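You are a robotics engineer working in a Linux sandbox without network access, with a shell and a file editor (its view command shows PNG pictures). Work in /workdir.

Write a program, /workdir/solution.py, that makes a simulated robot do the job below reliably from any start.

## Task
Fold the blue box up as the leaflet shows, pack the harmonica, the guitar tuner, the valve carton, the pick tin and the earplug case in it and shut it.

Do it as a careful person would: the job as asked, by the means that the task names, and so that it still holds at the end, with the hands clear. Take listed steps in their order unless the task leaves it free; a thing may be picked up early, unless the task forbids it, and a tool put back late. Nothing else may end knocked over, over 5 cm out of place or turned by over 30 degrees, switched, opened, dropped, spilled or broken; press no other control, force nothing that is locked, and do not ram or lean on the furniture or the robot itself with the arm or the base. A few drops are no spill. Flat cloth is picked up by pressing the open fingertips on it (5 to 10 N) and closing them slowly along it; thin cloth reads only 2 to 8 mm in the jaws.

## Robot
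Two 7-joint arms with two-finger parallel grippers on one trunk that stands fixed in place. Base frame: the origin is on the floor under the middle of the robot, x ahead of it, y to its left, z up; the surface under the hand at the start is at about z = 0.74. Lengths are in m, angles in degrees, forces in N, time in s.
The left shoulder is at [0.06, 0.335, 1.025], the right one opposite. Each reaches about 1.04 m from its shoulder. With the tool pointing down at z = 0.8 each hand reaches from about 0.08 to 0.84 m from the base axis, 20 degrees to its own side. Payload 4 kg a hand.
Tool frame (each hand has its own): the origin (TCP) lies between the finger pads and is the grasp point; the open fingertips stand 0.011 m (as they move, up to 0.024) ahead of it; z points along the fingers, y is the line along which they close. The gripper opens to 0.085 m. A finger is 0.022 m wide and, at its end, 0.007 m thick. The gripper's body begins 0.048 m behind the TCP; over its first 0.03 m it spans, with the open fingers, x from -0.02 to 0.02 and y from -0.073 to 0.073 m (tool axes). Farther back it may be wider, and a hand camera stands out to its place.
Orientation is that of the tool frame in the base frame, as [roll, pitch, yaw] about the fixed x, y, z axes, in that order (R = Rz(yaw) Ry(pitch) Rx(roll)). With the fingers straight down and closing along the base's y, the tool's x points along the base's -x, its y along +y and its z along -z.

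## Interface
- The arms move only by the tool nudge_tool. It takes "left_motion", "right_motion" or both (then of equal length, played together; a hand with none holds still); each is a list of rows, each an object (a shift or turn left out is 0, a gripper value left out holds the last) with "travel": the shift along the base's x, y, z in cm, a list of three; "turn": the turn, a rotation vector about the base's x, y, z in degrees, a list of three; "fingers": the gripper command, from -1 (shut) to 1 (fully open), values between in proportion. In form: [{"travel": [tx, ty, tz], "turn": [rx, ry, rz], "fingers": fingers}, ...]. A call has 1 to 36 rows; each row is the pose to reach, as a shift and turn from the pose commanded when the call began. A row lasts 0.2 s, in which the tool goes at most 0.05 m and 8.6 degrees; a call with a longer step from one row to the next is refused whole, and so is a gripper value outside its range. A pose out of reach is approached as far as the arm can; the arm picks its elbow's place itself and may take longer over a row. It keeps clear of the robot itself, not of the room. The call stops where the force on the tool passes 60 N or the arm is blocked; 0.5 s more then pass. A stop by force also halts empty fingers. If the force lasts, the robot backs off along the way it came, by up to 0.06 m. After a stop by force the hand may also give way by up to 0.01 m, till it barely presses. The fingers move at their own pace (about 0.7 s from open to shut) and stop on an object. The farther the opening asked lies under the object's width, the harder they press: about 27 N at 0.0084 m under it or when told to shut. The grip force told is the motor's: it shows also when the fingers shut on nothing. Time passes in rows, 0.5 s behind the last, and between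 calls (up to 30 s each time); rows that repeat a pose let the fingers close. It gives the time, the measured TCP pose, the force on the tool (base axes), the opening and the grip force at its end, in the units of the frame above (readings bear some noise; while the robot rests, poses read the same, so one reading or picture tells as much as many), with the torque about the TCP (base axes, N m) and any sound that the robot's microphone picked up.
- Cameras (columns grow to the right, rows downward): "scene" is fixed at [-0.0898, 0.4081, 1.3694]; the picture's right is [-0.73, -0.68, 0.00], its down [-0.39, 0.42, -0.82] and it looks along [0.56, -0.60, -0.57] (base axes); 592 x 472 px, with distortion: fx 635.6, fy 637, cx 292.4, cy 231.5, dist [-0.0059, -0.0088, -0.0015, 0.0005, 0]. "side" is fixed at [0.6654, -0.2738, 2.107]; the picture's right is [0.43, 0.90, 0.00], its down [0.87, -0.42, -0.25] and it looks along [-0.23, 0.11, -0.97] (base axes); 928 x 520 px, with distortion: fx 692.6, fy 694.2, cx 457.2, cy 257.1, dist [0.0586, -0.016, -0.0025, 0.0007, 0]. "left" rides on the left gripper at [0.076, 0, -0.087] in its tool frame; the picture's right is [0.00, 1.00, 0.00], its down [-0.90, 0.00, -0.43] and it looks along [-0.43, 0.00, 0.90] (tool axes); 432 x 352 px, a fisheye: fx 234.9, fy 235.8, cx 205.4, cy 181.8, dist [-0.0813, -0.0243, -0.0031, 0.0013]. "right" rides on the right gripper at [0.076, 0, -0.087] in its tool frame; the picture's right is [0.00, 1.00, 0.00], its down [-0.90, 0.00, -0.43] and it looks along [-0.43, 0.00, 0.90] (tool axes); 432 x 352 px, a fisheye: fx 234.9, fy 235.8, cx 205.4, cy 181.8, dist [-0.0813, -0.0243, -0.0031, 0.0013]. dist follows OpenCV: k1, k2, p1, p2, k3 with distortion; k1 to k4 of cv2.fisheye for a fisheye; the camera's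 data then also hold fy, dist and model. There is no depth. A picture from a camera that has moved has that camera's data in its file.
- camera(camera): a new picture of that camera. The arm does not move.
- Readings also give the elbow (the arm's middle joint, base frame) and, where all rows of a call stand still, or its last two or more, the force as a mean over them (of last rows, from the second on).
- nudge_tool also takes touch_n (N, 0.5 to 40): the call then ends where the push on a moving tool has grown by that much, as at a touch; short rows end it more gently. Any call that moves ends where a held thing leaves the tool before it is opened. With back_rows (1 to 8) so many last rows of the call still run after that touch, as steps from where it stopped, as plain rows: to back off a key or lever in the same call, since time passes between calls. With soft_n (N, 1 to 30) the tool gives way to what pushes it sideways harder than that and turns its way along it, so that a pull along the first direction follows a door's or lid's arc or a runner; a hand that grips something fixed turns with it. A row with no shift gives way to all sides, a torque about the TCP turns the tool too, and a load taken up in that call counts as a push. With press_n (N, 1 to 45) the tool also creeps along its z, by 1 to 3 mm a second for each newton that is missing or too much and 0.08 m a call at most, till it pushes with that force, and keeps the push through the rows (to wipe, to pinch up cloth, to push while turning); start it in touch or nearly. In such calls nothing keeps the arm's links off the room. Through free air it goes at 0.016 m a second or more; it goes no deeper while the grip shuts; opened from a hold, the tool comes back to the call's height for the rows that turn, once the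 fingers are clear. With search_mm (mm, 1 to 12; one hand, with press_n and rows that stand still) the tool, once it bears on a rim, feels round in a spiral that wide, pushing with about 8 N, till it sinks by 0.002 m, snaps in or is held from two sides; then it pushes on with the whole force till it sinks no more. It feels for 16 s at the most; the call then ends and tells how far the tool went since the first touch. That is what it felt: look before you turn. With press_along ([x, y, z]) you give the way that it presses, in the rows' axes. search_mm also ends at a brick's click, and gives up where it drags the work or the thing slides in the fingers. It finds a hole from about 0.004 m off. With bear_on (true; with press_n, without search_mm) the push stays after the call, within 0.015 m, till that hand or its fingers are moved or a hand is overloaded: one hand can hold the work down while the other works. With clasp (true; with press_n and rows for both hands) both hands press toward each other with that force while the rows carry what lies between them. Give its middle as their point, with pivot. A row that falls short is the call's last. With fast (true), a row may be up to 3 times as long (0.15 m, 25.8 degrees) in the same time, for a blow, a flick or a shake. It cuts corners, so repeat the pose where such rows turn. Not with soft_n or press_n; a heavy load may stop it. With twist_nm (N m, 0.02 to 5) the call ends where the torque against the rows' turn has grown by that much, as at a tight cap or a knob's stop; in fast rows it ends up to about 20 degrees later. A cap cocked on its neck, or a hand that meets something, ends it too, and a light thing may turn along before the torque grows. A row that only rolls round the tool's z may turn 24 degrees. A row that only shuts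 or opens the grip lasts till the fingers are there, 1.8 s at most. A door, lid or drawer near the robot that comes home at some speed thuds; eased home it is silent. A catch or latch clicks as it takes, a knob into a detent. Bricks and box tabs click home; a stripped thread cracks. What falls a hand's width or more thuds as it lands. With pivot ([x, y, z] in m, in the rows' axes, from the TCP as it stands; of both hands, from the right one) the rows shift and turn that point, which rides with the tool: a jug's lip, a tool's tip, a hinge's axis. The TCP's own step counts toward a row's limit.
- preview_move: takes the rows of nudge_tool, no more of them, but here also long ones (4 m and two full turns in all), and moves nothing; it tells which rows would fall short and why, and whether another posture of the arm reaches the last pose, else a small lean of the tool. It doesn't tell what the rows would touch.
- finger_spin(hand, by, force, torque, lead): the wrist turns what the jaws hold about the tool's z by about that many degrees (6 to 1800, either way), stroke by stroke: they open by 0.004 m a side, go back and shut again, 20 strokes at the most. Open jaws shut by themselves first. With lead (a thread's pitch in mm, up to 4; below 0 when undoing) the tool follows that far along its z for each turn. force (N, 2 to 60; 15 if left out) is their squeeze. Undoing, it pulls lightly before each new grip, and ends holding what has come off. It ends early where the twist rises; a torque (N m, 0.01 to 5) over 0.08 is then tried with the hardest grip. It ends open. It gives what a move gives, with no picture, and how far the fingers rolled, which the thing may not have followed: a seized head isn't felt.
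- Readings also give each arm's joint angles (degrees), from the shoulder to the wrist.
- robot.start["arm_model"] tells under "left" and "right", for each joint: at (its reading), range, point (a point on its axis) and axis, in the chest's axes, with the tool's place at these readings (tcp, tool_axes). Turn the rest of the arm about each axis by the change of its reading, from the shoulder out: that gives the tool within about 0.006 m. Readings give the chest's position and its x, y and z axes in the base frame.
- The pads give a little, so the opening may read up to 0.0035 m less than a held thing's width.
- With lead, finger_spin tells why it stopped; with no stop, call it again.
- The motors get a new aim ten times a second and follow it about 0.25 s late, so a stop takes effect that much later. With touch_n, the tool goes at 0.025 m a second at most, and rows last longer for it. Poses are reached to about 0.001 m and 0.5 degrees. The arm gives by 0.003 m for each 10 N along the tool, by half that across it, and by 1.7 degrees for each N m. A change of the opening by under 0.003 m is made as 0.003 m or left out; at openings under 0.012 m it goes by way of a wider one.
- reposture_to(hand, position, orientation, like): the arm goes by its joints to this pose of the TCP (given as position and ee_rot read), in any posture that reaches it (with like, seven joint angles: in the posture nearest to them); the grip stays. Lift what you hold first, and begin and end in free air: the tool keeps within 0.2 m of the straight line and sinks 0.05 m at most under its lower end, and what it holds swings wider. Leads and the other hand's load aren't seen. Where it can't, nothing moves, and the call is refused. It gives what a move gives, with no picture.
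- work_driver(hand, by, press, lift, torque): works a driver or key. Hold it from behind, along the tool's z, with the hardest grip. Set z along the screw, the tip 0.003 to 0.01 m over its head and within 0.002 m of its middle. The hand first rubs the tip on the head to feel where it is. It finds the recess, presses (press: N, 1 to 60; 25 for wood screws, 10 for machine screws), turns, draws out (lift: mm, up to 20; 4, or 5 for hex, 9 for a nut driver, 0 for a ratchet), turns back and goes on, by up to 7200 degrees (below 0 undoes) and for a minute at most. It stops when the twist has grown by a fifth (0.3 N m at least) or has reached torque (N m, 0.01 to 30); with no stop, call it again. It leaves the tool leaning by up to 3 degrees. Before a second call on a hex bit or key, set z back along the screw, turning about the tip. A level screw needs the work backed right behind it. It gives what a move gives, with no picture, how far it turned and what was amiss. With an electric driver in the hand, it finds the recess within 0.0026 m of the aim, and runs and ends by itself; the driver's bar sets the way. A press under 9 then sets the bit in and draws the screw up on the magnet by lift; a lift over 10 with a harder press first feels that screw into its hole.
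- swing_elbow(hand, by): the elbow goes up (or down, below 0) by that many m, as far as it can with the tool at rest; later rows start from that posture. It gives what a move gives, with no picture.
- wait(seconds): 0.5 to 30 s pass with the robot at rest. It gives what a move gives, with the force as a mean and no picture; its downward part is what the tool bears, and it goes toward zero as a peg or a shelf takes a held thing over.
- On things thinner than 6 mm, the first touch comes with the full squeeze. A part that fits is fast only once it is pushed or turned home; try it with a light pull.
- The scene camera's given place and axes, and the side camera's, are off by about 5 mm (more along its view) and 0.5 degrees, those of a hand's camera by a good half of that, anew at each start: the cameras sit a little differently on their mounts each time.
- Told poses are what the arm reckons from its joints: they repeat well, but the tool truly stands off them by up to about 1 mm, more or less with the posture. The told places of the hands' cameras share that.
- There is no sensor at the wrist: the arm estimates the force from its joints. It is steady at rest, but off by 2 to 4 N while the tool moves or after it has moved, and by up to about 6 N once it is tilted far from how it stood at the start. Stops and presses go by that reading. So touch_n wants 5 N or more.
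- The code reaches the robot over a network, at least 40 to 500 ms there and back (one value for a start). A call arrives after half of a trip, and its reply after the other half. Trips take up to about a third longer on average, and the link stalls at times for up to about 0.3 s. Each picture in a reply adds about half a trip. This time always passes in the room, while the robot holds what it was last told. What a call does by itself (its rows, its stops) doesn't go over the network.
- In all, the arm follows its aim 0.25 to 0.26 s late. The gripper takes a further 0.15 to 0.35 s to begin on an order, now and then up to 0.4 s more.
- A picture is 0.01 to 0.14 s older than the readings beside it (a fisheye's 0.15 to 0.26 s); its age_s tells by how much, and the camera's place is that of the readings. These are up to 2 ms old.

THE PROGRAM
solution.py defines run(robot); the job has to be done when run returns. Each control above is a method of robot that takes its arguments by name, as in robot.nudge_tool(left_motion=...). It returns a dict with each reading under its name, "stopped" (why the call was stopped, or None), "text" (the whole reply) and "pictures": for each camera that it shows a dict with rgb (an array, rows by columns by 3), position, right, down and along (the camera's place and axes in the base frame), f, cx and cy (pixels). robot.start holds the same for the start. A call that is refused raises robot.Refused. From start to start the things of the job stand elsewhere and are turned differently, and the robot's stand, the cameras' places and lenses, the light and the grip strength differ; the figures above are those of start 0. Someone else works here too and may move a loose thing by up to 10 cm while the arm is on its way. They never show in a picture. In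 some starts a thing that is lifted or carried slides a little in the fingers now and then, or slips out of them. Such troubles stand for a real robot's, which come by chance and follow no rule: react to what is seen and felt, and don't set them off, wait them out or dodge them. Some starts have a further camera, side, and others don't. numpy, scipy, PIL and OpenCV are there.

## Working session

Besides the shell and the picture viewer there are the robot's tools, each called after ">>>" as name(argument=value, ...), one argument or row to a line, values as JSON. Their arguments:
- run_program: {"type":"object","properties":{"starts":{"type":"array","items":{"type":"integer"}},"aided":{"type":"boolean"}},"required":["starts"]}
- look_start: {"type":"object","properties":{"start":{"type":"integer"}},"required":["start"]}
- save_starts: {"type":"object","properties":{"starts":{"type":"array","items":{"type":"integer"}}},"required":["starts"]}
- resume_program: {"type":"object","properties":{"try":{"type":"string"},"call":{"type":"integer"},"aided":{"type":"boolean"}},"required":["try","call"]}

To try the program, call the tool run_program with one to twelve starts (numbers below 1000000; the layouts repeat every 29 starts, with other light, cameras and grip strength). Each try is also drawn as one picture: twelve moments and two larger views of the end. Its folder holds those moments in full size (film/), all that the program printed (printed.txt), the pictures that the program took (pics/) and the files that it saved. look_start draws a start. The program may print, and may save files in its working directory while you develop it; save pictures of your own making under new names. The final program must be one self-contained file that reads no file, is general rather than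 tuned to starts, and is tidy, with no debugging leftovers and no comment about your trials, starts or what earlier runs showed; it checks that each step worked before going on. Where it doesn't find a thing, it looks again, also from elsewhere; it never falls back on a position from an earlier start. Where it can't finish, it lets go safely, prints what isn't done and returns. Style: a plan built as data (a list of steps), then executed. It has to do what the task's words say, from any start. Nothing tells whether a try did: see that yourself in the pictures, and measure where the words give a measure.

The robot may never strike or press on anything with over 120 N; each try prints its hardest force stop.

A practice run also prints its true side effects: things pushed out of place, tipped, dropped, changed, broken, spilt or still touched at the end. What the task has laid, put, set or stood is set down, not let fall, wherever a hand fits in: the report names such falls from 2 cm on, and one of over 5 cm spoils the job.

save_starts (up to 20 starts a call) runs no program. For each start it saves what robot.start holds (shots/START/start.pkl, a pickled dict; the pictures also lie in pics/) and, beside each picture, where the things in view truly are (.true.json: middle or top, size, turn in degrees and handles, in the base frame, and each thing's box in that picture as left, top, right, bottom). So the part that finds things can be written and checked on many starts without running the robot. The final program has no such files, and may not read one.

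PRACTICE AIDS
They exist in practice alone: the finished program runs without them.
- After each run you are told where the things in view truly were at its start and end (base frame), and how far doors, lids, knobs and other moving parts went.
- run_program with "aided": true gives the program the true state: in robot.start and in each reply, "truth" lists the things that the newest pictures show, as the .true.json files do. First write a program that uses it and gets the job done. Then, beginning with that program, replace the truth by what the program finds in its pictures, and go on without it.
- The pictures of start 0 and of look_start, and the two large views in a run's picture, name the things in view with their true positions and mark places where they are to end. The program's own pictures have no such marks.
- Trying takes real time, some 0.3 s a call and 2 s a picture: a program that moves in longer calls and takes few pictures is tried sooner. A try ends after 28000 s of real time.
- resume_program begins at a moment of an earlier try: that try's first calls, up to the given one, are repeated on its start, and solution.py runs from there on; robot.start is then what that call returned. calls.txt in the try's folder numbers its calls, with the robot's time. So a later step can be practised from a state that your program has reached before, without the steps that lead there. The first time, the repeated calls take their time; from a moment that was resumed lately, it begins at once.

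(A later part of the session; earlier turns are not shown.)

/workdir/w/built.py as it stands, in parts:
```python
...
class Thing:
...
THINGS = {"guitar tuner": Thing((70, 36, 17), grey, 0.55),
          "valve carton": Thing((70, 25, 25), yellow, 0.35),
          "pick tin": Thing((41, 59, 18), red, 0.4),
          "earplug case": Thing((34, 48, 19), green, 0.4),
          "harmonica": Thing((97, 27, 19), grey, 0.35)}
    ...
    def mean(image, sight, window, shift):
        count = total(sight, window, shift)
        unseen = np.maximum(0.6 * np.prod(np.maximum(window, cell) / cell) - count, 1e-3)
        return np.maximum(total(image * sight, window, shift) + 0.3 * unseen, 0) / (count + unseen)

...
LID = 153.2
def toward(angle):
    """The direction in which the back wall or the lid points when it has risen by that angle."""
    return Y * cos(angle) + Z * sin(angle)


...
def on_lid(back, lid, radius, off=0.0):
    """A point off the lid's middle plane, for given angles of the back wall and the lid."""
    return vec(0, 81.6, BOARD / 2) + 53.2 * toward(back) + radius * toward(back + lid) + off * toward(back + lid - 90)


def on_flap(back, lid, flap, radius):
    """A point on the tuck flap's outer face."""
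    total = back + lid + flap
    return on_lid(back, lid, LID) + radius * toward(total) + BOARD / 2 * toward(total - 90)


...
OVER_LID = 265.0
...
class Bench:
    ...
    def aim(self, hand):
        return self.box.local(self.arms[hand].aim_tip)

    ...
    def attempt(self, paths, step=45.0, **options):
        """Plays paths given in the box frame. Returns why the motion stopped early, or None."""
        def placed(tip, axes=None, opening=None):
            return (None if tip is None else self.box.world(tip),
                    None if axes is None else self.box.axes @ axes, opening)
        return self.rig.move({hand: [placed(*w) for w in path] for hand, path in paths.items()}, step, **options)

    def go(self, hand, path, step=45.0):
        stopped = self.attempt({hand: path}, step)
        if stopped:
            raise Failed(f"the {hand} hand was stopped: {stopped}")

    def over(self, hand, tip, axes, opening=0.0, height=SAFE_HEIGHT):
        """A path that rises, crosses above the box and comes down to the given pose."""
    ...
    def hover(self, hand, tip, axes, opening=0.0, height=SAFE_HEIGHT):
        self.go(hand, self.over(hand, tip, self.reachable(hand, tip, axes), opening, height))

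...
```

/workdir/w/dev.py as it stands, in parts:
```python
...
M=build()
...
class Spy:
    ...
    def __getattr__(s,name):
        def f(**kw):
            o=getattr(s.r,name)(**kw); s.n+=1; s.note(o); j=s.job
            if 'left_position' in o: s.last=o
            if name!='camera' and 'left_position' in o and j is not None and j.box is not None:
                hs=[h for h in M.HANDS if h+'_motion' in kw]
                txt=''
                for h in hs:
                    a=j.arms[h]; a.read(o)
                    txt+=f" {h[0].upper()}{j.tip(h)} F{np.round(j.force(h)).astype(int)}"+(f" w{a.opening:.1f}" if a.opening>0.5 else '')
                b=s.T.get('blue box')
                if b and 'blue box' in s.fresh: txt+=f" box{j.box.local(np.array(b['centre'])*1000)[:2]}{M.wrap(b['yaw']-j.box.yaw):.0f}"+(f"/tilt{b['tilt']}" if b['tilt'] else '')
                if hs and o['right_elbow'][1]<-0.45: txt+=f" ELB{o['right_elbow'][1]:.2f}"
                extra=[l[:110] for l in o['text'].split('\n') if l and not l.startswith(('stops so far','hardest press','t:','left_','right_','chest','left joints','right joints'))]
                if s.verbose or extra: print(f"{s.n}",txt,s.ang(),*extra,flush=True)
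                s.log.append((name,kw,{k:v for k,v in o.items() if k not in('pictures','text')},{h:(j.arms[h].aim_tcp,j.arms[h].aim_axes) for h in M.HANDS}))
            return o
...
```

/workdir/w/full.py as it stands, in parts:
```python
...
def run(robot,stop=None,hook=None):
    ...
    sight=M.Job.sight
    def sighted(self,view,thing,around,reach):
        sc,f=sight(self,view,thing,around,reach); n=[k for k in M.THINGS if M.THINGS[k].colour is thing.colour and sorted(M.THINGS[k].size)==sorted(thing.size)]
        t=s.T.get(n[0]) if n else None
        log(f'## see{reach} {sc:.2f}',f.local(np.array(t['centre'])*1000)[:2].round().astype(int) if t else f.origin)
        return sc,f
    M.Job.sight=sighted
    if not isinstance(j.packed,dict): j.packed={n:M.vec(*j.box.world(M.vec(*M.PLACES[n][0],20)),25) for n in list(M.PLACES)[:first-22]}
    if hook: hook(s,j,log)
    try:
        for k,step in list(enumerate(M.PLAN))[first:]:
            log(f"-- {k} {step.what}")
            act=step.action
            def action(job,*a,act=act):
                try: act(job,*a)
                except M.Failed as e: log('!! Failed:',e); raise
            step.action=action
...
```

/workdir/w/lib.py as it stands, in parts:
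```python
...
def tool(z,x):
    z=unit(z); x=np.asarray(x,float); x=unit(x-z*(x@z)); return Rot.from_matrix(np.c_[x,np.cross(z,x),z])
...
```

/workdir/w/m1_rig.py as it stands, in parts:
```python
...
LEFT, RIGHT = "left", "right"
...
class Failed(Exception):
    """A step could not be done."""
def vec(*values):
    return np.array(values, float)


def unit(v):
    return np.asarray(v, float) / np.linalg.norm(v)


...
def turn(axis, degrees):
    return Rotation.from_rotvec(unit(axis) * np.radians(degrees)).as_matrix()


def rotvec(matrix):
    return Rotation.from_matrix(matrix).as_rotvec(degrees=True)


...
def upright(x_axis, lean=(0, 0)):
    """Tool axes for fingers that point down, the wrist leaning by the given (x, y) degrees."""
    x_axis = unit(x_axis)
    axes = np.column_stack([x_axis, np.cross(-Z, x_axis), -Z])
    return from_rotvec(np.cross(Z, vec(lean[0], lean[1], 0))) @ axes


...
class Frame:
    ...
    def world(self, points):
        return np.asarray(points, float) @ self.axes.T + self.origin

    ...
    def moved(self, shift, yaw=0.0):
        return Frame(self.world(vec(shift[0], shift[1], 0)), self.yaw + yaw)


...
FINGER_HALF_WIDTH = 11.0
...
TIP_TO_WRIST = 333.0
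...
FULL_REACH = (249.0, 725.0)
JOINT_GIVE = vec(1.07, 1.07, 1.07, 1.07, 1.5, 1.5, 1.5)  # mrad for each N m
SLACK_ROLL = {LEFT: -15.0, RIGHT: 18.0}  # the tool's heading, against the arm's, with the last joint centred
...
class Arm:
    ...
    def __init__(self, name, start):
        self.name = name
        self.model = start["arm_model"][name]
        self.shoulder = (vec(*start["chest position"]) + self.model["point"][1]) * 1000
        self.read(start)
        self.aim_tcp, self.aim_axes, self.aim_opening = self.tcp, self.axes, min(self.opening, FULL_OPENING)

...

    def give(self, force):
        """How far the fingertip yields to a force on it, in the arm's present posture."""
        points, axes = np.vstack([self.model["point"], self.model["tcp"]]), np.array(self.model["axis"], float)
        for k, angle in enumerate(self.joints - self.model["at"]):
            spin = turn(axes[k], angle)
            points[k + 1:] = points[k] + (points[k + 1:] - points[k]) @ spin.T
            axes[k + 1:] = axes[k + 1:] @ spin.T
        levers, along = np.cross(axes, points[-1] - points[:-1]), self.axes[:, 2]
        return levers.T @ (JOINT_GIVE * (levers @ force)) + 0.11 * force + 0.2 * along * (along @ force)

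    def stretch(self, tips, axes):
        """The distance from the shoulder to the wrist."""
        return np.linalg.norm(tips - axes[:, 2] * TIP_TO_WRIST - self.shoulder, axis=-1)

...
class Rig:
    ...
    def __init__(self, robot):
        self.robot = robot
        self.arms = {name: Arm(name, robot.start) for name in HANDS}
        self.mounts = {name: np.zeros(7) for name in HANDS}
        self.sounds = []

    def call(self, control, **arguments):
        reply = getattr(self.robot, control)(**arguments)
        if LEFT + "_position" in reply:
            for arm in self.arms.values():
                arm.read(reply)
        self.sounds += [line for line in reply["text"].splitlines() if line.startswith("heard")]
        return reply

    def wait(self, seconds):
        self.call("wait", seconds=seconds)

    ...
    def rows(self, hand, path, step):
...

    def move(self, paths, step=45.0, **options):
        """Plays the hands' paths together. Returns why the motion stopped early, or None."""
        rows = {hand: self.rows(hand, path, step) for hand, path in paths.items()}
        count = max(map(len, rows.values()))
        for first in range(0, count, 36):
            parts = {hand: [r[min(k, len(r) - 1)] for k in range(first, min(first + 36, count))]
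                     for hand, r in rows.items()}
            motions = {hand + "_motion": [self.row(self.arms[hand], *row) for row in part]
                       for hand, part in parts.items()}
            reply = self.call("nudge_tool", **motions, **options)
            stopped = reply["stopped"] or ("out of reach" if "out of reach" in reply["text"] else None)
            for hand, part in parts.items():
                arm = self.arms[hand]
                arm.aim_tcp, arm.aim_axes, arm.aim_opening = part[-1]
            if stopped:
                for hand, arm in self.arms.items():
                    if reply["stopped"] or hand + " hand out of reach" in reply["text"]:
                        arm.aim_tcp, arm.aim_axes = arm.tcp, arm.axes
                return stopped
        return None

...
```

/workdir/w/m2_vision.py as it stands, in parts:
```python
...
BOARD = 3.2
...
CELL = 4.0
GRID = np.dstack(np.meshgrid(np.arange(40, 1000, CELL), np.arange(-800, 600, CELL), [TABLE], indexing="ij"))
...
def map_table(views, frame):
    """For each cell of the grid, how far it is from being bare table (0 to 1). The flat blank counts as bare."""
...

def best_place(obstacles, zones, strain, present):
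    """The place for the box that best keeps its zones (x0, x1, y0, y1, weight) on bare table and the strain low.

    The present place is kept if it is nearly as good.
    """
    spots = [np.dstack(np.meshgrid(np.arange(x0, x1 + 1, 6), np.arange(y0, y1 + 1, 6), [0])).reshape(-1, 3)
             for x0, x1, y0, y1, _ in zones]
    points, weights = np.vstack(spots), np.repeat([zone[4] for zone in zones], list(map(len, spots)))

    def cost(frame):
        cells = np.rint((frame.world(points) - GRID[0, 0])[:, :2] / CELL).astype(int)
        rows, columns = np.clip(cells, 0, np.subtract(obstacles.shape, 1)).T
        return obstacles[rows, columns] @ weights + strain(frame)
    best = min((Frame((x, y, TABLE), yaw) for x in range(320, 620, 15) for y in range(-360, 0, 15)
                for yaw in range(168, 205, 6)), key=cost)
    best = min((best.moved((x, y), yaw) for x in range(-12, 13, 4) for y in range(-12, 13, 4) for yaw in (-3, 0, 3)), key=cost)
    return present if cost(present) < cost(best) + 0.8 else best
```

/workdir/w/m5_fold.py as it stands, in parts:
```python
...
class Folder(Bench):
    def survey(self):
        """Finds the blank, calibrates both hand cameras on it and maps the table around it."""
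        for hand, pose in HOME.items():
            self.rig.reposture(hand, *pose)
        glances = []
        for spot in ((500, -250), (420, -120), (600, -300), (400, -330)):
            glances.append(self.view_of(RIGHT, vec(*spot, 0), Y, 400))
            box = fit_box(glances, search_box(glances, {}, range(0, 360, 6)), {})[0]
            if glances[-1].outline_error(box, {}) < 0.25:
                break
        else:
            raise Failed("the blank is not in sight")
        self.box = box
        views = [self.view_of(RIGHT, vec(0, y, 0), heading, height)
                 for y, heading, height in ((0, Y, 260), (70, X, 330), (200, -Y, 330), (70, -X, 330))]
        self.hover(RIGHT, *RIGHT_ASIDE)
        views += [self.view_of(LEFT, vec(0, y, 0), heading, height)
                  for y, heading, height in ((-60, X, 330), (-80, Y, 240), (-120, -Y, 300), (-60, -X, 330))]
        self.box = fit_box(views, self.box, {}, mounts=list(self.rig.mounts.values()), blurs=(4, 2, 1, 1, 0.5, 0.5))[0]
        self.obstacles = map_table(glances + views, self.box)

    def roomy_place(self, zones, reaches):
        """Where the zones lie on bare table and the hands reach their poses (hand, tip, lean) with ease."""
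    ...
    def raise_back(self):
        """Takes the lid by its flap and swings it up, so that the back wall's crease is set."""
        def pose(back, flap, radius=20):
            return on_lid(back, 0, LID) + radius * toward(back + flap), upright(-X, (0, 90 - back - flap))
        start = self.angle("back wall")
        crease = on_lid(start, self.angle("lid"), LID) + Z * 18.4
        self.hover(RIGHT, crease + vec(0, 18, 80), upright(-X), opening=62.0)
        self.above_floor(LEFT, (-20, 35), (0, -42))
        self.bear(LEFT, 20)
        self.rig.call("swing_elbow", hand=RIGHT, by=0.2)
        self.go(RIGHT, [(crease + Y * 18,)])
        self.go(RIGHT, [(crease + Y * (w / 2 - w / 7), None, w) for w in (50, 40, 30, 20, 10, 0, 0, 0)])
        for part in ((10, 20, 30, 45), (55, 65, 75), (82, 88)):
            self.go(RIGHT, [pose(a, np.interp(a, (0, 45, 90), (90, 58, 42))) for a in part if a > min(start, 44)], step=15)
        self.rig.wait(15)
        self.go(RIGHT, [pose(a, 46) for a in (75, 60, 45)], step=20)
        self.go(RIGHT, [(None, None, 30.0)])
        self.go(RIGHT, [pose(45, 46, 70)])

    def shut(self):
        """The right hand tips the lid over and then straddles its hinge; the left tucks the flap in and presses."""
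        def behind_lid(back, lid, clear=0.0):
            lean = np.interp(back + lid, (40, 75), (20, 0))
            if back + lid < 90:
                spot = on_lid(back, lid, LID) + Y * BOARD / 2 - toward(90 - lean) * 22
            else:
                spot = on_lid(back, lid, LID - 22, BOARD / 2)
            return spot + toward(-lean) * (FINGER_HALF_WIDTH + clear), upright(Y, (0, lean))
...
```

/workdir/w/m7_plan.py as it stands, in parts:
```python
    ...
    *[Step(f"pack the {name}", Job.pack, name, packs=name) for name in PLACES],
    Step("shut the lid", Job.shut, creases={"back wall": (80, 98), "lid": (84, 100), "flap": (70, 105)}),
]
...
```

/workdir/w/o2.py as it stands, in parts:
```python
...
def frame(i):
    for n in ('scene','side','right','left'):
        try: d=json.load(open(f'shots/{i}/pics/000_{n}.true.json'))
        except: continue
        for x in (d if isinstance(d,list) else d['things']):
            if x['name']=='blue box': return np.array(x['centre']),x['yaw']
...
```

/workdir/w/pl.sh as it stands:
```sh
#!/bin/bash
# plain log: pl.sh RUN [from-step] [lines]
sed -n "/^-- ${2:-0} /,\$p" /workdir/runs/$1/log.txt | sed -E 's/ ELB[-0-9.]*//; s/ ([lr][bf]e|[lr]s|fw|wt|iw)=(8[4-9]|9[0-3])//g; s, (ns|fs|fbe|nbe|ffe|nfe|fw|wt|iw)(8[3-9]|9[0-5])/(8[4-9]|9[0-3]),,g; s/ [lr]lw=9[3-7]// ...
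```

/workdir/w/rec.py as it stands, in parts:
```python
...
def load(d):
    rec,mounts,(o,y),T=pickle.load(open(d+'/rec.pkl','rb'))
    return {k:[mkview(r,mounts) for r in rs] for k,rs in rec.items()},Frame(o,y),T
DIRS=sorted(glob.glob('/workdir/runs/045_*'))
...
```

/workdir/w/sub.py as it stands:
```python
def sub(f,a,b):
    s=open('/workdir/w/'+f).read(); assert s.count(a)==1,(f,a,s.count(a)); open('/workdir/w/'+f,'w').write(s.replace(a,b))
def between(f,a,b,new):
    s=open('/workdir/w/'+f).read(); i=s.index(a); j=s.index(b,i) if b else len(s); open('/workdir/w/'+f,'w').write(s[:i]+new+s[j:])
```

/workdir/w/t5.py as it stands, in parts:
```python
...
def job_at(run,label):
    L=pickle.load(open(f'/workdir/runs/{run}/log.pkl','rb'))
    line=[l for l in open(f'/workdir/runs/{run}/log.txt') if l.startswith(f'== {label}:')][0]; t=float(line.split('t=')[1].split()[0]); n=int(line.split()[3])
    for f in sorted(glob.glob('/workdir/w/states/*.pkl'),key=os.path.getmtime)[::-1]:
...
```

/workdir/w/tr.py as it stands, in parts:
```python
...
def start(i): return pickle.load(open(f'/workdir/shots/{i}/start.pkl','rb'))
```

```bash
cd /workdir/w; python3 - <<'E'
from sub import *
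between('m1_rig.py','    def give(self, force):','    def stretch(self','''    def chain(self, joints):
        """At these joint angles: the elbow's place, and how each joint shifts (in m) and turns the tool."""
        points, axes = np.vstack([self.model["point"], self.model["tcp"]]), np.array(self.model["axis"], float)
        for k, angle in enumerate(joints - self.model["at"]):
            spin = turn(axes[k], angle)
            points[k + 1:] = points[k] + (points[k + 1:] - points[k]) @ spin.T
            axes[k + 1:] = axes[k + 1:] @ spin.T
        return (self.chest + points[3]) * 1000, np.cross(axes, points[-1] - points[:-1]), axes

    def give(self, force):
        """How far the fingertip yields to a force on it, in the arm's present posture."""
        levers, along = self.chain(self.joints)[1], self.axes[:, 2]
        return levers.T @ (JOINT_GIVE * (levers @ force)) + 0.11 * force + 0.2 * along * (along @ force)

    def elbow_path(self, rows):
        """Where the elbow will be after each row, since the arm turns its joints no more than it must."""
        joints, tcp, axes, path = self.joints, self.aim_tcp, self.aim_axes, []
        for new_tcp, new_axes, _ in rows:
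            change = np.concatenate([(new_tcp - tcp) / 1000, np.radians(rotvec(new_axes @ axes.T))])
            joints = joints + np.degrees(change @ np.linalg.pinv(np.hstack(self.chain(joints)[1:]), 0.02))
            tcp, axes = new_tcp, new_axes
            path.append(self.chain(joints)[0])
        return np.array(path)

    def elbow_out(self):
        """How far the elbow stands to the right of the upright plane through shoulder and wrist."""
        out = self.tip - self.axes[:, 2] * TIP_TO_WRIST - self.shoulder
        return (self.elbow - self.shoulder) @ unit(np.cross(out, Z))

''')
sub('m1_rig.py','''        self.model = start["arm_model"][name]
        self.shoulder = (vec(*start["chest position"]) + self.model["point"][1]) * 1000
''','''        self.model, self.chest = start["arm_model"][name], vec(*start["chest position"])
        self.shoulder = (self.chest + self.model["point"][1]) * 1000
''')
sub('m1_rig.py',"        self.sounds = []\n","        self.sounds = []\n        self.wall = self.arms[RIGHT].elbow[1] - ELBOW_ROOM - 25  # the y of the wall on the right, until it has been seen\n")
sub('m1_rig.py',"JOINT_GIVE =","ELBOW_ROOM = 110.0\nJOINT_GIVE =")
sub('m1_rig.py','''    def move(self, paths''','''    def rows_clear_of_wall(self, rows):
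        """Swings the right elbow up if these rows would bring it near the wall. Returns how many to play next."""
        arm = self.arms[RIGHT]

        def too_near():
            return np.flatnonzero(arm.elbow_path(rows)[:, 1] < self.wall + ELBOW_ROOM)
        near = too_near()
        if len(near) and arm.elbow_out() > 40:
            self.call("swing_elbow", hand=RIGHT, by=0.2)
            near = too_near()
        return max(near[0], 2) if len(near) else len(rows)

    def move(self, paths''')
between('m1_rig.py',"        count = max(map(len, rows.values()))",'            motions = {','''        count, first = max(map(len, rows.values())), 0
        while first < count:
            parts = {hand: [r[min(k, len(r) - 1)] for k in range(first, min(first + 36, count))]
                     for hand, r in rows.items()}
            length = self.rows_clear_of_wall(parts[RIGHT]) if RIGHT in parts else 36
            parts, first = {hand: part[:length] for hand, part in parts.items()}, first + length
''')
sub('m2_vision.py',"def best_place(",'''def table_end(obstacles, frame):
    """The y at which the bare table ends on the robot's right, where the wall stands."""
    row, column = np.rint((frame.world(Y * 200) - GRID[0, 0])[:2] / CELL).astype(int)
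    covered = obstacles[row - 25:row + 26, :column].mean(axis=0) > 0.6
    return GRID[0, np.flatnonzero(covered).max(initial=0), 1]


def best_place(''')
sub('m5_fold.py',"        self.obstacles = map_table(glances + views, self.box)\n","        self.obstacles = map_table(glances + views, self.box)\n        self.rig.wall = table_end(self.obstacles, self.box)\n")
sub('m5_fold.py','''        self.rig.call("swing_elbow", hand=RIGHT, by=0.2)\n''','')
between('m5_fold.py',"    def shut(self):",None,'''    def tip_lid(self):
        """With the left hand against the front wall, the right one pushes the lid over until it is two thirds shut."""
        def behind_lid(back, lid, clear=0.0):
            lean = np.interp(back + lid, (40, 75), (20, 0))
            if back + lid < 90:
                spot = on_lid(back, lid, LID) + Y * BOARD / 2 - toward(90 - lean) * 22
            else:
                spot = on_lid(back, lid, LID - 22, BOARD / 2)
            return spot + toward(-lean) * (FINGER_HALF_WIDTH + clear), upright(Y, (0, lean))
        back, lid = self.angle("back wall"), self.angle("lid")
        self.go(LEFT, self.over(LEFT, vec(0, -108, 42), upright(-X, (0, -52))) + [(vec(0, -87.5, 42),)])
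        self.go(RIGHT, self.over(RIGHT, *behind_lid(back, lid, 18), height=OVER_LID))
        rising = [behind_lid(angle, max(lid, 12)) for angle in (50, 60, 77, 90) if angle > back]
        self.go(RIGHT, rising + [behind_lid(90, angle) for angle in (20, 30, 45, 58) if angle > min(lid, 50)], step=12)

    def shut(self):
        """The right hand keeps the back wall upright while the left tucks the flap in and presses the lid home."""
        def before_flap(lid, flap, clear=0.0):
            return on_flap(89, lid, flap, 25) + toward(lid + flap - 1) * clear + vec(0, -4, 3), upright(-X, (0, -35))
        lid = self.angle("back wall") + self.angle("lid") - 90
        if lid < 62:
            self.tip_lid()
            self.go(LEFT, [(vec(0, -140, 55),), (vec(0, -140, 150),), before_flap(58, 46, 20)])
            self.go(LEFT, [before_flap(58, 46), before_flap(60, 62)], step=6)
        else:
            self.hover(LEFT, vec(0, -125, 90), upright(-X, (0, -35)))
        self.go(RIGHT, [(self.aim(RIGHT) + vec(0, 8, 14),)] + self.over(RIGHT, vec(0, 115, 42), upright(Y), height=130))
        self.go(RIGHT, [(vec(0, 91.5, 42),)], step=6)
        self.box = self.box.moved((0, -2))
        if lid < 80:
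            tuck = ((61, 75), (62, 90), (65, 106), (72, 109), (79, 105))
            self.go(LEFT, [before_flap(max(angle, lid), flap) for angle, flap in tuck], step=5)
            self.go(LEFT, [(self.aim(LEFT) + vec(0, -22, 2),)], step=4)
        self.go(LEFT, [(vec(0, -95, 115),), (vec(0, -55, 115),)])
        if self.attempt({LEFT: [(vec(0, -57, 63),)]}, step=5, touch_n=18):
            raise Failed("the lid does not go down")
        self.go(LEFT, [(vec(0, -57, 58),)], step=4)
        self.rig.wait(20)
        self.go(LEFT, [(vec(0, -57, 90),)], step=8)
        self.go(RIGHT, [(vec(0, 120, 42),)], step=8)
''')
sub('m7_plan.py','creases={"back wall": (80, 98), "lid": (84, 100), "flap": (70, 105)}),','creases={"back wall": (80, 98), "lid": (82, 100)},\n         implied={"flap": 88.0}),')
sub('full.py',"    if hook:","""    if not hasattr(j.rig,'wall'):
        j.rig.wall=M.table_end(j.obstacles,j.box)
        for a in j.arms.values(): a.chest=M.vec(0,0,1.0247)
    if hook:""")
sub('dev.py',"""if hs and o['right_elbow'][1]<-0.45: txt+=f" ELB{o['right_elbow'][1]:.2f}\"""","""if name=='swing_elbow': txt+=' SWING'
                if (name=='swing_elbow' or 'right' in hs) and o['right_elbow'][1]*1000<j.rig.wall+110: txt+=f" ROOM{o['right_elbow'][1]*1000-j.rig.wall:.0f}\"""")
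E
cat > t14.py <<'E'
from t5 import *
for r,l in (('050_start1',0),('050_start45',0),('050_start53',0)):
    j=job_at(r,l); print(r,table_end(j.obstacles,j.box))
for d in DIRS:
    V,box,T=load(d); vs=[v for k in V if k not in THINGS and k!='items' for v in V[k]]
    print(d[-3:],int(d.split('start')[1])%29,list(V)[:3],table_end(map_table(vs,box),box))
E
python3 t14.py
```

```text
050_start1 -652.0
050_start45 -656.0
050_start53 -752.0
t32 3 ['first', 'calib', 'items'] -704.0
t38 9 ['first', 'calib', 'items'] -652.0
t43 14 ['first', 'calib', 'items'] -704.0
t45 16 ['first', 'calib', 'items'] -656.0
t47 18 ['first', 'calib', 'items'] -712.0
t48 19 ['first', 'calib', 'items'] -708.0
t49 20 ['first', 'calib', 'items'] -604.0
t53 24 ['first', 'calib', 'items'] -756.0
```

>>> resume_program(
  try="052_start1",
  call=530,
  aided=true,
)

```text
start 1: the program ran to its end; ended at 1383 s after 63 calls; force stops 0; side effects: none; picture: runs/054_start1/film.png
truly, at the start (base frame, m): blue box middle [0.434, -0.176, 0.741], turned -176.0 degrees; harmonica middle [0.406, 0.305, 0.749], turned 7.0 degrees; blue box inside top [0.434, -0.178, 0.743], turned -176.0 degrees; guitar tuner middle [0.484, 0.14, 0.748], turned -130.0 degrees; valve carton middle [0.27, 0.057, 0.752], turned -149.0 degrees; pick tin middle [0.391, 0.123, 0.749], turned -12.0 degrees; earplug case middle [0.267, 0.257, 0.749], turned -154.0 degrees; orange t-shirt middle [0.615, 0.445, 0.778], its own corners (two of the hem, then the upper outer ends) [[0.603, 0.426, 0.745], [0.612, 0.477, 0.746], [0.585, 0.533, 0.745], [0.676, 0.395, 0.745]], the middle of its top edge [0.608, 0.47, 0.813], 18% lying open; card tray middle [0.615, 0.455, 0.762], turned -90.0 degrees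; blue box front wall middle [0.426, -0.068, 0.741], turned to -0.0 degrees (shut 90.0, open 0.0); blue box wall top middle [0.424, -0.038, 0.741], turned to -0.0 degrees (shut 90.0, open 0.0); folded orange t-shirt middle [0.363, 0.49, 0.771], turned -89.0 degrees; blue box inner wall middle [0.422, -0.009, 0.741], turned to -0.0 degrees (shut 90.0, open 0.0); blue box left front ear middle [0.549, -0.06, 0.741], turned to -0.0 degrees (shut 90.0, open 0.0); blue box left side middle [0.557, -0.167, 0.741], turned to 0.0 degrees (shut 90.0, open 0.0); folded orange t-shirt middle [0.373, 0.495, 0.75], turned -91.0 degrees
truly, at the end (base frame, m): blue box middle [0.458, -0.09, 0.741], turned -177.0 degrees; harmonica middle [0.461, -0.143, 0.752], turned 3.0 degrees; blue box inside top [0.458, -0.091, 0.743], turned -177.0 degrees; guitar tuner middle [0.48, -0.075, 0.751], turned 93.0 degrees; valve carton middle [0.432, -0.077, 0.755], turned -87.0 degrees; pick tin middle [0.394, -0.095, 0.752], turned 93.0 degrees; earplug case middle [0.521, -0.088, 0.752], turned -88.0 degrees; blue box lid flap middle [0.463, -0.178, 0.945], turned to 59.4 degrees (shut 90.0, open 0.0); blue box lid middle [0.464, -0.201, 0.858], turned to 43.2 degrees (shut 90.0, open 0.0); blue box right lid wing middle [0.372, -0.186, 0.861], turned to 93.2 degrees (shut 90.0, open 0.0); blue box left lid wing middle [0.554, -0.175, 0.861], turned to 93.5 degrees (shut 90.0, open 0.0); blue box wall top middle [0.453, -0.011, 0.795], turned to 88.2 degrees (shut 90.0, open 0.0); blue box front wall middle [0.453, -0.008, 0.768], turned to 89.5 degrees (shut 90.0, open 0.0); blue box inner wall middle [0.453, -0.015, 0.769], turned to 91.0 degrees (shut 90.0, open 0.0); blue box right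 back ear middle [0.395, -0.173, 0.768], turned to 87.9 degrees (shut 90.0, open 0.0); blue box back wall middle [0.464, -0.188, 0.762], turned to 49.7 degrees (shut 90.0, open 0.0)
truly, parts that move: blue box front wall turns from 90 (shut) to 0 (open) degrees: -0 at the start, -0 to 89.5 on the way, 89.5 at the end; blue box wall top turns from 90 (shut) to 0 (open) degrees: -0 at the start, -0 to 89.2 on the way, 88.2 at the end; blue box inner wall turns from 90 (shut) to 0 (open) degrees: -0 at the start, -0 to 91 on the way, 91 at the end; blue box left front ear turns from 90 (shut) to 0 (open) degrees: -0 at the start, -0 to -0 on the way, -0 at the end; blue box left side turns from 90 (shut) to 0 (open) degrees: 0 at the start, 0 to 89.4 on the way, 89.4 at the end; blue box right lid wing turns from 90 (shut) to 0 (open) degrees: 94.8 at the start, 93.2 to 94.8 on the way, 93.2 at the end; blue box lid flap turns from 90 (shut) to 0 (open) degrees: 46.1 at the start, 46.1 to 103.1 on the way, 59.4 at the end; blue box lid turns from 90 (shut) to 0 (open) degrees: 0.1 at the start, -0.1 to 76.9 on the way, 43.2 at the end
NOT DONE 27 shut the lid ['the lid stands at -1 degrees']
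```

```bash
cd /workdir; w/pl.sh 054_start1 27 50; ls -t runs/054_start1/pics | head -3; grep -l "pressed" runs/*/printed.txt runs/*/log.txt 2>/dev/null
```

```text
-- 27 shut the lid
531 L[-0.2 -88.2 41.6] F[1 0 0] box[0.3 -0.8]0
532 R[-0.6 263. 100.6] F[0 -2 1] box[0.3 -0.8]0 lf=46
533 R[-0.4 -18.3 126.2] F[-1 -1 1] box[0.3 -0.8]0 lid=57 lf=46
534 L[-0.3 -79.6 156.9] F[2 0 0] box[0.3 -0.8]0 bw=90 lid=56 lf=46
535 L[-0.8 -75.1 125.5] F[0 0 0] box[0.3 -0.8]0 lid=58 lf=56
536 R[-0.2 114.4 42.5] F[1 -3 0] box[0.3 -0.8]0 bw=90 lid=57 lf=58
537 R[0.3 91.5 42.9] F[1 1 -1] box[0.2 -1.8]0 bw=90 lid=56 lf=61
538 L[-0.8 -73.9 65. ] F[2 -4 2] box[0.2 0.2]0 bw=89 lid=77 lf=99
539 L[-0.4 -93.6 67.5] F[1 1 0] box[0. -2.8]0 bw=88 lid=75 lf=68
540 L[-0.6 -55.7 115.5] F[1 0 -1] box[-0.2 -19.8]0 bw=69 lid=44 lf=56
541 L[-0.8 -57. 63.2] F[0 1 1] box[-0.2 -19.8]0 bw=69 lid=44
542 L[-0.7 -57. 58.2] F[1 2 -1] box[-0.2 -19.8]0 bw=69 lid=44
543 box[-0.2 -19.8]0 bw=69 lid=44
544 L[-0.8 -56.7 90.7] F[1 1 0] box[-0.2 -19.8]0 bw=69 lid=44 lf=55
545 R[0.3 119.7 42.8] F[0 0 0] box[-0.2 -19.8]0 bw=59 lid=44
546 L[9.7 -210.4 200.4] F[1 1 0] box[-0.2 -19.8]0 bw=59 lid=45 lf=55
547 R[10.2 69.7 265.9] F[1 -2 0] box[-0.2 -19.8]0 bw=49 lid=40 lf=55
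548 box[-0.2 -19.8]0 bw=49 lid=40 lf=55
550 box[-0.2 -19.8]0 bw=49 lid=40 lf=55
## box(460,-132,184) err(-0.1,3.4,-0.2) out 0.08 0.16 ffe90 nfe90 fwg97/96 nw96/95 flap49/55 bw46/49 lid46/40
shut the lid: the back wall stands at 46 degrees; the lid stands at 46 degrees
552 L[-0.7 -87.9 42.3] F[1 1 0] box[0.3 -1.5]0 lid=40 lf=55
553 R[0. 144.7 170.6] F[-1 -2 1] box[0.3 -1.5]0 lid=40 lf=55
554 R[0.7 -18.3 126.6] F[1 -2 2] box[0.3 -1.5]0 lid=64 lf=55
555 L[-0.5 -79.7 157.3] F[1 1 0] box[0.3 -1.5]0 lid=64 lf=55
556 L[-0.4 -75. 125.5] F[0 1 0] box[0.3 -1.5]0 lid=64 lf=55
557 R[-0. 114.5 43.1] F[2 -2 0] box[0.3 -1.5]0 bw=83 lid=63 lf=57
558 R[-0.1 91.3 43. ] F[1 0 0] box[0.2 -3.4]0 bw=89 lid=56 lf=66
559 L[-0.6 -73.9 64.5] F[1 -3 2] box[0.2 -1.4]0 bw=88 lid=76 lf=101
560 L[0.1 -94. 67.3] F[2 1 2] box[1.1 -2.5]0 bw=88 lid=75 lf=68
561 L[-0.4 -54.5 115.6] F[1 0 0] box[0.8 -21.5]0 bw=68 lid=45 lf=58
562 L[-0.6 -56.8 63.3] F[1 0 1] box[0.8 -21.5]0 bw=67 lid=45
563 L[-0.5 -57.4 58.4] F[1 1 1] box[0.8 -21.5]0 bw=67 lid=45
564 box[0.8 -21.5]0 bw=67 lid=46
565 L[-0.2 -57. 90.9] F[1 0 -1] box[0.8 -21.5]0 bw=67 lid=46 lf=58
566 R[0.5 119.3 42.2] F[0 -1 -1] box[0.8 -21.5]0 bw=57 lid=46
567 L[9. -210. 200.6] F[1 1 0] box[0.8 -21.5]0 bw=57 lid=46 lf=58
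568 R[10. 69.4 265.6] F[-1 -2 0] box[0.8 -21.5]0 bw=49 lid=42 lf=58
569 box[0.8 -21.5]0 bw=49 lid=42 lf=58
571 box[0.8 -21.5]0 bw=49 lid=42 lf=58
## box(459,-113,183) err(-0.3,3.7,-0.6) out 0.14 0.15 ffe90 nfe90 fwg96/95 nw97/93 flap52/58 bw57/49 lid35/42
shut the lid: the back wall stands at 57 degrees; the lid stands at 35 degrees
573 L[-1. -87.3 41.9] F[0 -1 -1] box[0.5 -0.7]1 lid=42 lf=58
574 R[-0.2 136.6 178.3] F[0 0 0] box[0.5 -0.7]1 lid=42 lf=58
575 R[0. -18.8 126.7] F[0 -1 0] box[-0.5 -0.6]1 lid=64 lf=58
576 L[-0.9 -79.4 157.3] F[1 1 0] box[-0.5 -0.6]1 lid=64 lf=58
577 L[-0.3 -75.7 125.5] F[1 1 1] box[-0.5 -0.6]1 lid=64 lf=58
578 R[0.7 115.1 43. ] F[0 -3 1] box[-0.5 -0.6]1 bw=83 lid=62 lf=59
579 R[0.5 91.7 42.9] F[2 1 -1] box[0.2 -5.7]1 bw=86 lid=57 lf=71
586_right.json
586_right.png
606_left.json
runs/041_start1/printed.txt
runs/042_start1/printed.txt
```

```bash
cd /workdir; cut -c1-170 runs/042_start1/printed.txt | tail -42; cut -c1-170 runs/041_start1/printed.txt | tail -22
```

```text
resumed after back
212  R[  0.  228.3 127.1] F[ 0 -1 -1] box[ 2.4 -0.3]1 lf=46
213  R[ -0.4 197.1 154.2] F[ 0 -2  0] box[ 1.4 -0.2]1 lid=2 lf=46
214  R[  0.1 108.5 184.9] F[ 0 -2  0] box[1.4 0.8]2/tilt1 lid=6 lf=46
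215  R[  0.   49.1 179. ] F[ 1 -1  2] box[0.4 0.8]2/tilt1 lid=18 lf=46
216  R[ -0.2   1.2 148.8] F[ 0 -3  1] box[-0.6  0.9]2/tilt1 lid=44 lf=46
217  R[ -0.3 -17.5 125.4] F[ 2 -3  1] box[-0.6  0.9]2/tilt1 lid=57 lf=46
== half: call 218 t=527 wall=17 lid=57 lf=46
219  L[  0.4 -84.7 156. ] F[2 0 0] box[-0.1 -8.2]2 bw=90 lid=55 lf=46
220  L[ -0.2 -80.9 121.1] F[1 0 2] box[ 0.  -6.2]2 bw=90 lid=58 lf=60
221  R[  0.2 114.7  42. ] F[ 1 -2  0] box[ 0.1 -5.2]2 bw=90 lid=58 lf=60
222  R[-0.2 94.4 41.9] F[ 0 -3  1] box[ 0.1 -5.2]2 bw=90 lid=58 lf=60
== handed: call 223 t=536 wall=27 bw=90 lid=58 lf=60
224  L[ -0.5 -77.5 113.4] F[ 2 -1  2] box[-0.6  0.9]2 bw=90 lid=61 lf=62
225  L[ -0.2 -72.2 104.9] F[ 1 -2  2] box[-0.6  0.9]2 bw=90 lid=62 lf=79
226  L[ -0.7 -67.8  96.9] F[ 1 -3  2] box[-0.6  0.9]2 bw=89 lid=64 lf=94
227  L[ -0.7 -71.2  79.4] F[ 2 -3  2] box[-0.6  0.9]2 bw=89 lid=71 lf=97
228  L[ -0.6 -74.4  63.3] F[ 2 -3  2] box[-0.6  0.9]2 bw=89 lid=77 lf=96
== tucked: call 229 t=542 wall=36 bw=89 lid=77 lf=96
230  L[ -0.2 -93.9  65.1] F[0 0 0] box[ 0.1 -4.2]2 bw=86 lid=79 lf=93
231  box[ 0.1 -4.2]2 bw=86 lid=79 lf=93
232  L[  0.5 -54.1  95.1] F[1 2 1] box[ 0.1 -4.2]2 bw=86 lid=79 lf=93
233  L[ -0.7 -56.1  57.8] F[1 2 1] box[ 0.1 -4.2]2 bw=88 lid=92 lf=86
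234  box[ 0.1 -4.2]2 bw=88 lid=92 lf=86
== pressed: call 234 t=572 wall=59 bw=88 lid=92 lf=86
235  L[  -0.2 -149.8  150.3] F[2 1 0] box[ 0.1 -4.2]2 bw=88 lid=92
236  box[ 0.1 -4.2]2 bw=88 lid=92
237  R[ -0.6 220.  149.8] F[ 0 -3  1] box[ 0.1 -4.2]2 bw=88 lid=92 lf=86
239  box[ 0.1 -4.2]2 bw=88 lid=92 lf=86
240  box[ 0.1 -4.2]2 bw=88 lid=92 lf=86
241  box[ 0.1 -4.2]2 bw=88 lid=92 lf=86
216  R[  0.1 115.4  41.3] F[ 1 -4  2] box[ 0.  10.8]-0 bw=88 llw=96 lid=66 lf=36
218  R[-0.1 94.  42. ] F[ 1 -1  0] box[ 0.4 -0.2]-0 bw=90 llw=96 lid=64 lf=35
== handed: call 219 t=532 wall=39 bw=90 llw=96 lid=64 lf=35
220  L[ -0.3 -78.  107.7] F[0 0 0] box[0.4 0.8]-0 bw=90 llw=96 lid=68 lf=35
221  L[  0.3 -73.7  97.7] F[2 0 0] box[0.4 0.8]-0 bw=90 llw=96 lid=73 lf=34
222  L[ -0.3 -69.2  90.2] F[1 0 0] box[0.4 0.8]-0 bw=90 llw=96 lid=76 lf=31
223  L[ -0.3 -71.   77.5] F[0 0 2] box[0.4 0.8]-0 bw=90 llw=96 lid=81 lf=30
224  L[  0.4 -73.5  64.2] F[1 1 2] box[0.4 0.8]-0 bw=90 llw=96 lid=86 lf=30
== tucked: call 225 t=538 wall=51 bw=90 llw=96 lid=86 lf=30
226  L[  0.1 -95.   66.5] F[2 1 1] box[ 0.4 -0.2]-0 bw=90 llw=96 lid=82 lf=30
227  box[ 0.4 -0.2]-0 bw=90 llw=96 lid=82 lf=30
228  L[ -0.  -54.4  95.3] F[1 0 1] box[ 1.1 -4.3]-0 bw=86 lid=78 lf=29 rlw=95
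229  L[ -0.2 -56.   60.7] F[1 0 6] box[ 0.2 -3.2]-0 bw=88 lid=91 lf=8 rlw=95
230  box[ 0.2 -3.2]-0 bw=88 lid=91 lf=6 rlw=95
== pressed: call 230 t=569 wall=90 bw=88 lid=91 lf=6 rlw=95
231  L[  -0.2 -149.   150.3] F[ 1  0 -1] box[  0.7 -28.3]-0 bw=57 llw=95 lid=55 rlw=95
232  box[  0.7 -28.3]-0 bw=57 llw=95 lid=55 rlw=95
233  R[ -1.  219.9 150.1] F[ 0 -2  1] box[  0.7 -28.3]-0 bw=52 llw=95 lid=55 lf=20 rlw=95
235  box[  0.7 -28.3]-0 bw=52 llw=95 lid=55 lf=20 rlw=95
236  box[  0.7 -28.3]-0 bw=52 llw=95 lid=55 lf=20 rlw=95
237  box[  0.7 -28.3]-0 bw=52 llw=95 lid=55 lf=20 rlw=95
238  box[  0.7 -28.3]-0 bw=52 llw=95 lid=55 lf=20 rlw=95
```

```bash
cd /workdir/w; python3 - <<'E'
from sub import *
between('m5_fold.py',"    def shut(self):",None,'''    def tuck_flap(self, lid):
        """With the right hand behind the back wall, the left bends the flap in and leads it behind the front wall."""
        def before_flap(lid, flap, clear=0.0):
            return on_flap(89, lid, flap, 26) + toward(lid + flap - 1) * clear + vec(0, -4, 3), upright(-X, (0, -35))
        if lid < 62:
            self.tip_lid()
            self.go(LEFT, [(vec(0, -140, 55),), (vec(0, -140, 150),), before_flap(58, 46, 20)])
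            self.go(LEFT, [before_flap(58, 46), before_flap(60, 62)], step=6)
        else:
            self.hover(LEFT, vec(0, -125, 90), upright(-X, (0, -35)))
        self.go(RIGHT, [(self.aim(RIGHT) + vec(0, 8, 14),)] + self.over(RIGHT, vec(0, 115, 42), upright(Y), height=130))
        self.go(RIGHT, [(vec(0, 91.5, 42),)], step=6)
        tuck = ((61, 75), (62, 90), (65, 104), (72, 106), (79, 103))
        self.go(LEFT, [before_flap(max(angle, lid), flap) for angle, flap in tuck], step=5)
        self.go(RIGHT, [(vec(0, 99, 42),), (vec(0, 99, 75),)], step=20)

    def shut(self):
        """Tucks the flap in and presses the lid home. The lid would spring open, so one hand always holds it."""
        lid = self.angle("back wall") + self.angle("lid") - 90
        if lid < 80:
            self.tuck_flap(lid)
        self.go(RIGHT, self.over(RIGHT, vec(0, 10, 82), upright(Y), height=95))
        self.attempt({RIGHT: [(vec(0, 10, z),) for z in (78, 75, 72, 69)],
                      LEFT: [(self.aim(LEFT) - Y * back,) for back in (0, 0, 2, 4)]})
        self.go(LEFT, [(self.aim(LEFT) + vec(0, -30, 4),)], step=8)
        if self.attempt({RIGHT: [(vec(0, 8, 59),)]}, step=3, touch_n=18):
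            raise Failed("the lid does not go down")
        self.go(RIGHT, [(vec(0, 7, 53),)], step=3)
        self.rig.wait(25)
        self.go(RIGHT, [(vec(0, 7, 62),), (vec(0, 7, 80),)], step=6)
''')
sub('m5_fold.py',"behind_lid(back, lid, 18)","behind_lid(back, lid, 32)")
E
```

```text
(no output)
```

>>> resume_program(
  try="052_start1",
  call=530,
  aided=true,
)

```text
start 1: the program ran to its end; ended at 1248 s after 22 calls; force stops 0; side effects: none; picture: runs/055_start1/film.png
truly, at the start (base frame, m): blue box middle [0.434, -0.176, 0.741], turned -176.0 degrees; harmonica middle [0.406, 0.305, 0.749], turned 7.0 degrees; blue box inside top [0.434, -0.178, 0.743], turned -176.0 degrees; guitar tuner middle [0.484, 0.14, 0.748], turned -130.0 degrees; valve carton middle [0.27, 0.057, 0.752], turned -149.0 degrees; pick tin middle [0.391, 0.123, 0.749], turned -12.0 degrees; earplug case middle [0.267, 0.257, 0.749], turned -154.0 degrees; orange t-shirt middle [0.615, 0.445, 0.778], its own corners (two of the hem, then the upper outer ends) [[0.603, 0.426, 0.745], [0.612, 0.477, 0.746], [0.585, 0.533, 0.745], [0.676, 0.395, 0.745]], the middle of its top edge [0.608, 0.47, 0.813], 18% lying open; card tray middle [0.615, 0.455, 0.762], turned -90.0 degrees; blue box front wall middle [0.426, -0.068, 0.741], turned to -0.0 degrees (shut 90.0, open 0.0); blue box wall top middle [0.424, -0.038, 0.741], turned to -0.0 degrees (shut 90.0, open 0.0); folded orange t-shirt middle [0.363, 0.49, 0.771], turned -89.0 degrees; blue box inner wall middle [0.422, -0.009, 0.741], turned to -0.0 degrees (shut 90.0, open 0.0); blue box left front ear middle [0.549, -0.06, 0.741], turned to -0.0 degrees (shut 90.0, open 0.0); blue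 box left side middle [0.557, -0.167, 0.741], turned to 0.0 degrees (shut 90.0, open 0.0); folded orange t-shirt middle [0.373, 0.495, 0.75], turned -91.0 degrees
truly, at the end (base frame, m): blue box middle [0.461, -0.152, 0.741], turned -176.0 degrees; harmonica middle [0.465, -0.204, 0.752], turned 4.0 degrees; blue box inside top [0.461, -0.154, 0.743], turned -176.0 degrees; guitar tuner middle [0.484, -0.136, 0.751], turned 94.0 degrees; valve carton middle [0.436, -0.138, 0.755], turned -86.0 degrees; pick tin middle [0.398, -0.156, 0.752], turned 94.0 degrees; earplug case middle [0.525, -0.148, 0.752], turned -87.0 degrees; blue box wall top middle [0.456, -0.074, 0.795], turned to 87.0 degrees (shut 90.0, open 0.0); blue box front wall middle [0.455, -0.07, 0.768], turned to 89.5 degrees (shut 90.0, open 0.0); blue box inner wall middle [0.456, -0.077, 0.769], turned to 93.5 degrees (shut 90.0, open 0.0); blue box lid middle [0.462, -0.159, 0.793], turned to 93.7 degrees (shut 90.0, open 0.0); blue box lid flap middle [0.456, -0.081, 0.769], turned to 84.7 degrees (shut 90.0, open 0.0); blue box back wall middle [0.467, -0.234, 0.768], turned to 87.7 degrees (shut 90.0, open 0.0); blue box right back ear middle [0.4, -0.235, 0.768], turned to 89.5 degrees (shut 90.0, open 0.0); blue box left back ear middle [0.534, -0.225, 0.768], turned to 89.5 degrees (shut 90.0, open 0.0); blue box right lid wing middle [0.371, -0.163, 0.772], turned to 94.1 degrees (shut 90.0, open 0.0)
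truly, parts that move: blue box front wall turns from 90 (shut) to 0 (open) degrees: -0 at the start, -0 to 89.5 on the way, 89.5 at the end; blue box wall top turns from 90 (shut) to 0 (open) degrees: -0 at the start, -0 to 89.2 on the way, 87 at the end; blue box inner wall turns from 90 (shut) to 0 (open) degrees: -0 at the start, -0 to 93.5 on the way, 93.5 at the end; blue box left front ear turns from 90 (shut) to 0 (open) degrees: -0 at the start, -0 to -0 on the way, -0 at the end; blue box left side turns from 90 (shut) to 0 (open) degrees: 0 at the start, 0 to 89.5 on the way, 89.5 at the end; blue box right lid wing turns from 90 (shut) to 0 (open) degrees: 94.8 at the start, 94.1 to 94.8 on the way, 94.1 at the end; blue box lid flap turns from 90 (shut) to 0 (open) degrees: 46.1 at the start, 46.1 to 100.6 on the way, 84.7 at the end; blue box lid turns from 90 (shut) to 0 (open) degrees: 0.1 at the start, -0.1 to 93.7 on the way, 93.7 at the end
done t=1247 wall=113
```

```bash
cd /workdir; w/pl.sh 055_start1 27 40
```

```text
-- 27 shut the lid
531 L[0.1 -87.8 42.4] F[1 -1 1] box[0.3 -0.8]0
532 R[0.5 277.3 95.6] F[-1 -1 1] box[0.3 -0.8]0 lf=46
533 R[0.4 -17.7 125.7] F[-1 -2 1] box[0.2 -1.8]0 lid=57 lf=46
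534 L[-1.1 -80.3 157.2] F[2 0 0] box[0.2 -1.8]0 bw=90 lid=57 lf=46
535 L[-0.9 -76.3 125.3] F[2 0 2] box[0.2 -1.8]0 bw=90 lid=58 lf=56
536 R[0.6 114.7 42.1] F[-2 -1 0] box[0.2 -1.8]0 bw=90 lid=58 lf=57
537 R[0.3 91.8 42.7] F[1 0 1] box[0.2 -1.8]0 bw=90 lid=57 lf=58
538 L[-0.9 -75.2 63.1] F[2 -5 1] box[0.2 -1.8]0 bw=89 lid=78 lf=101
539 R[-0. 99. 75.5] F[0 -3 1] box[0.4 1.2]0 bw=86 lid=80 lf=93
540 R[-0.7 9.5 82.7] F[0 -2 2] box[0.4 1.2]0 bw=86 lid=80 lf=93
541 L[-0.6 -76.8 63.7] F[2 1 0] R[0.3 9.3 70.2] F[0 -2 3] box[0.4 1.2]0 bw=87 lid=84 lf=92
542 L[-0. -106.9 67.8] F[1 1 0] box[0.4 1.2]0 bw=87 lid=84 lf=92
543 R[-0. 7.7 60. ] F[-1 -1 4] box[0.4 1.2]0 bw=87 lid=90 lf=89
544 R[0.1 6.9 54.6] F[3 0 4] box[0.4 1.2]0 bw=88 lid=93 lf=86
545 box[0.4 1.2]0 bw=88 iw=94 lid=94 lf=85
546 R[0.2 6.3 81.1] F[0 -2 0] box[0.4 1.2]0 bw=88 iw=94 lid=94 lf=85
547 L[9.7 -210.3 200.7] F[1 1 1] box[0.4 1.2]0 bw=88 iw=94 lid=94 lf=85
548 R[9.7 69.9 265.3] F[-1 -3 0] box[0.4 1.2]0 bw=88 iw=94 lid=94 lf=85
549 box[0.4 1.2]0 bw=88 iw=94 lid=94 lf=85
551 box[0.4 1.2]0 bw=88 iw=94 lid=94 lf=85
## box(461,-152,184) err(-0.0,-0.1,-0.1) out 0.14 0.05 ffe90 nfe90 iw90/94 fwg96/96 nw94/94 flap88/85 bw90/88 lid91/94
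== 27: call 552 t=1247 wall=113 bw=88 iw=94 lid=94 lf=85
```

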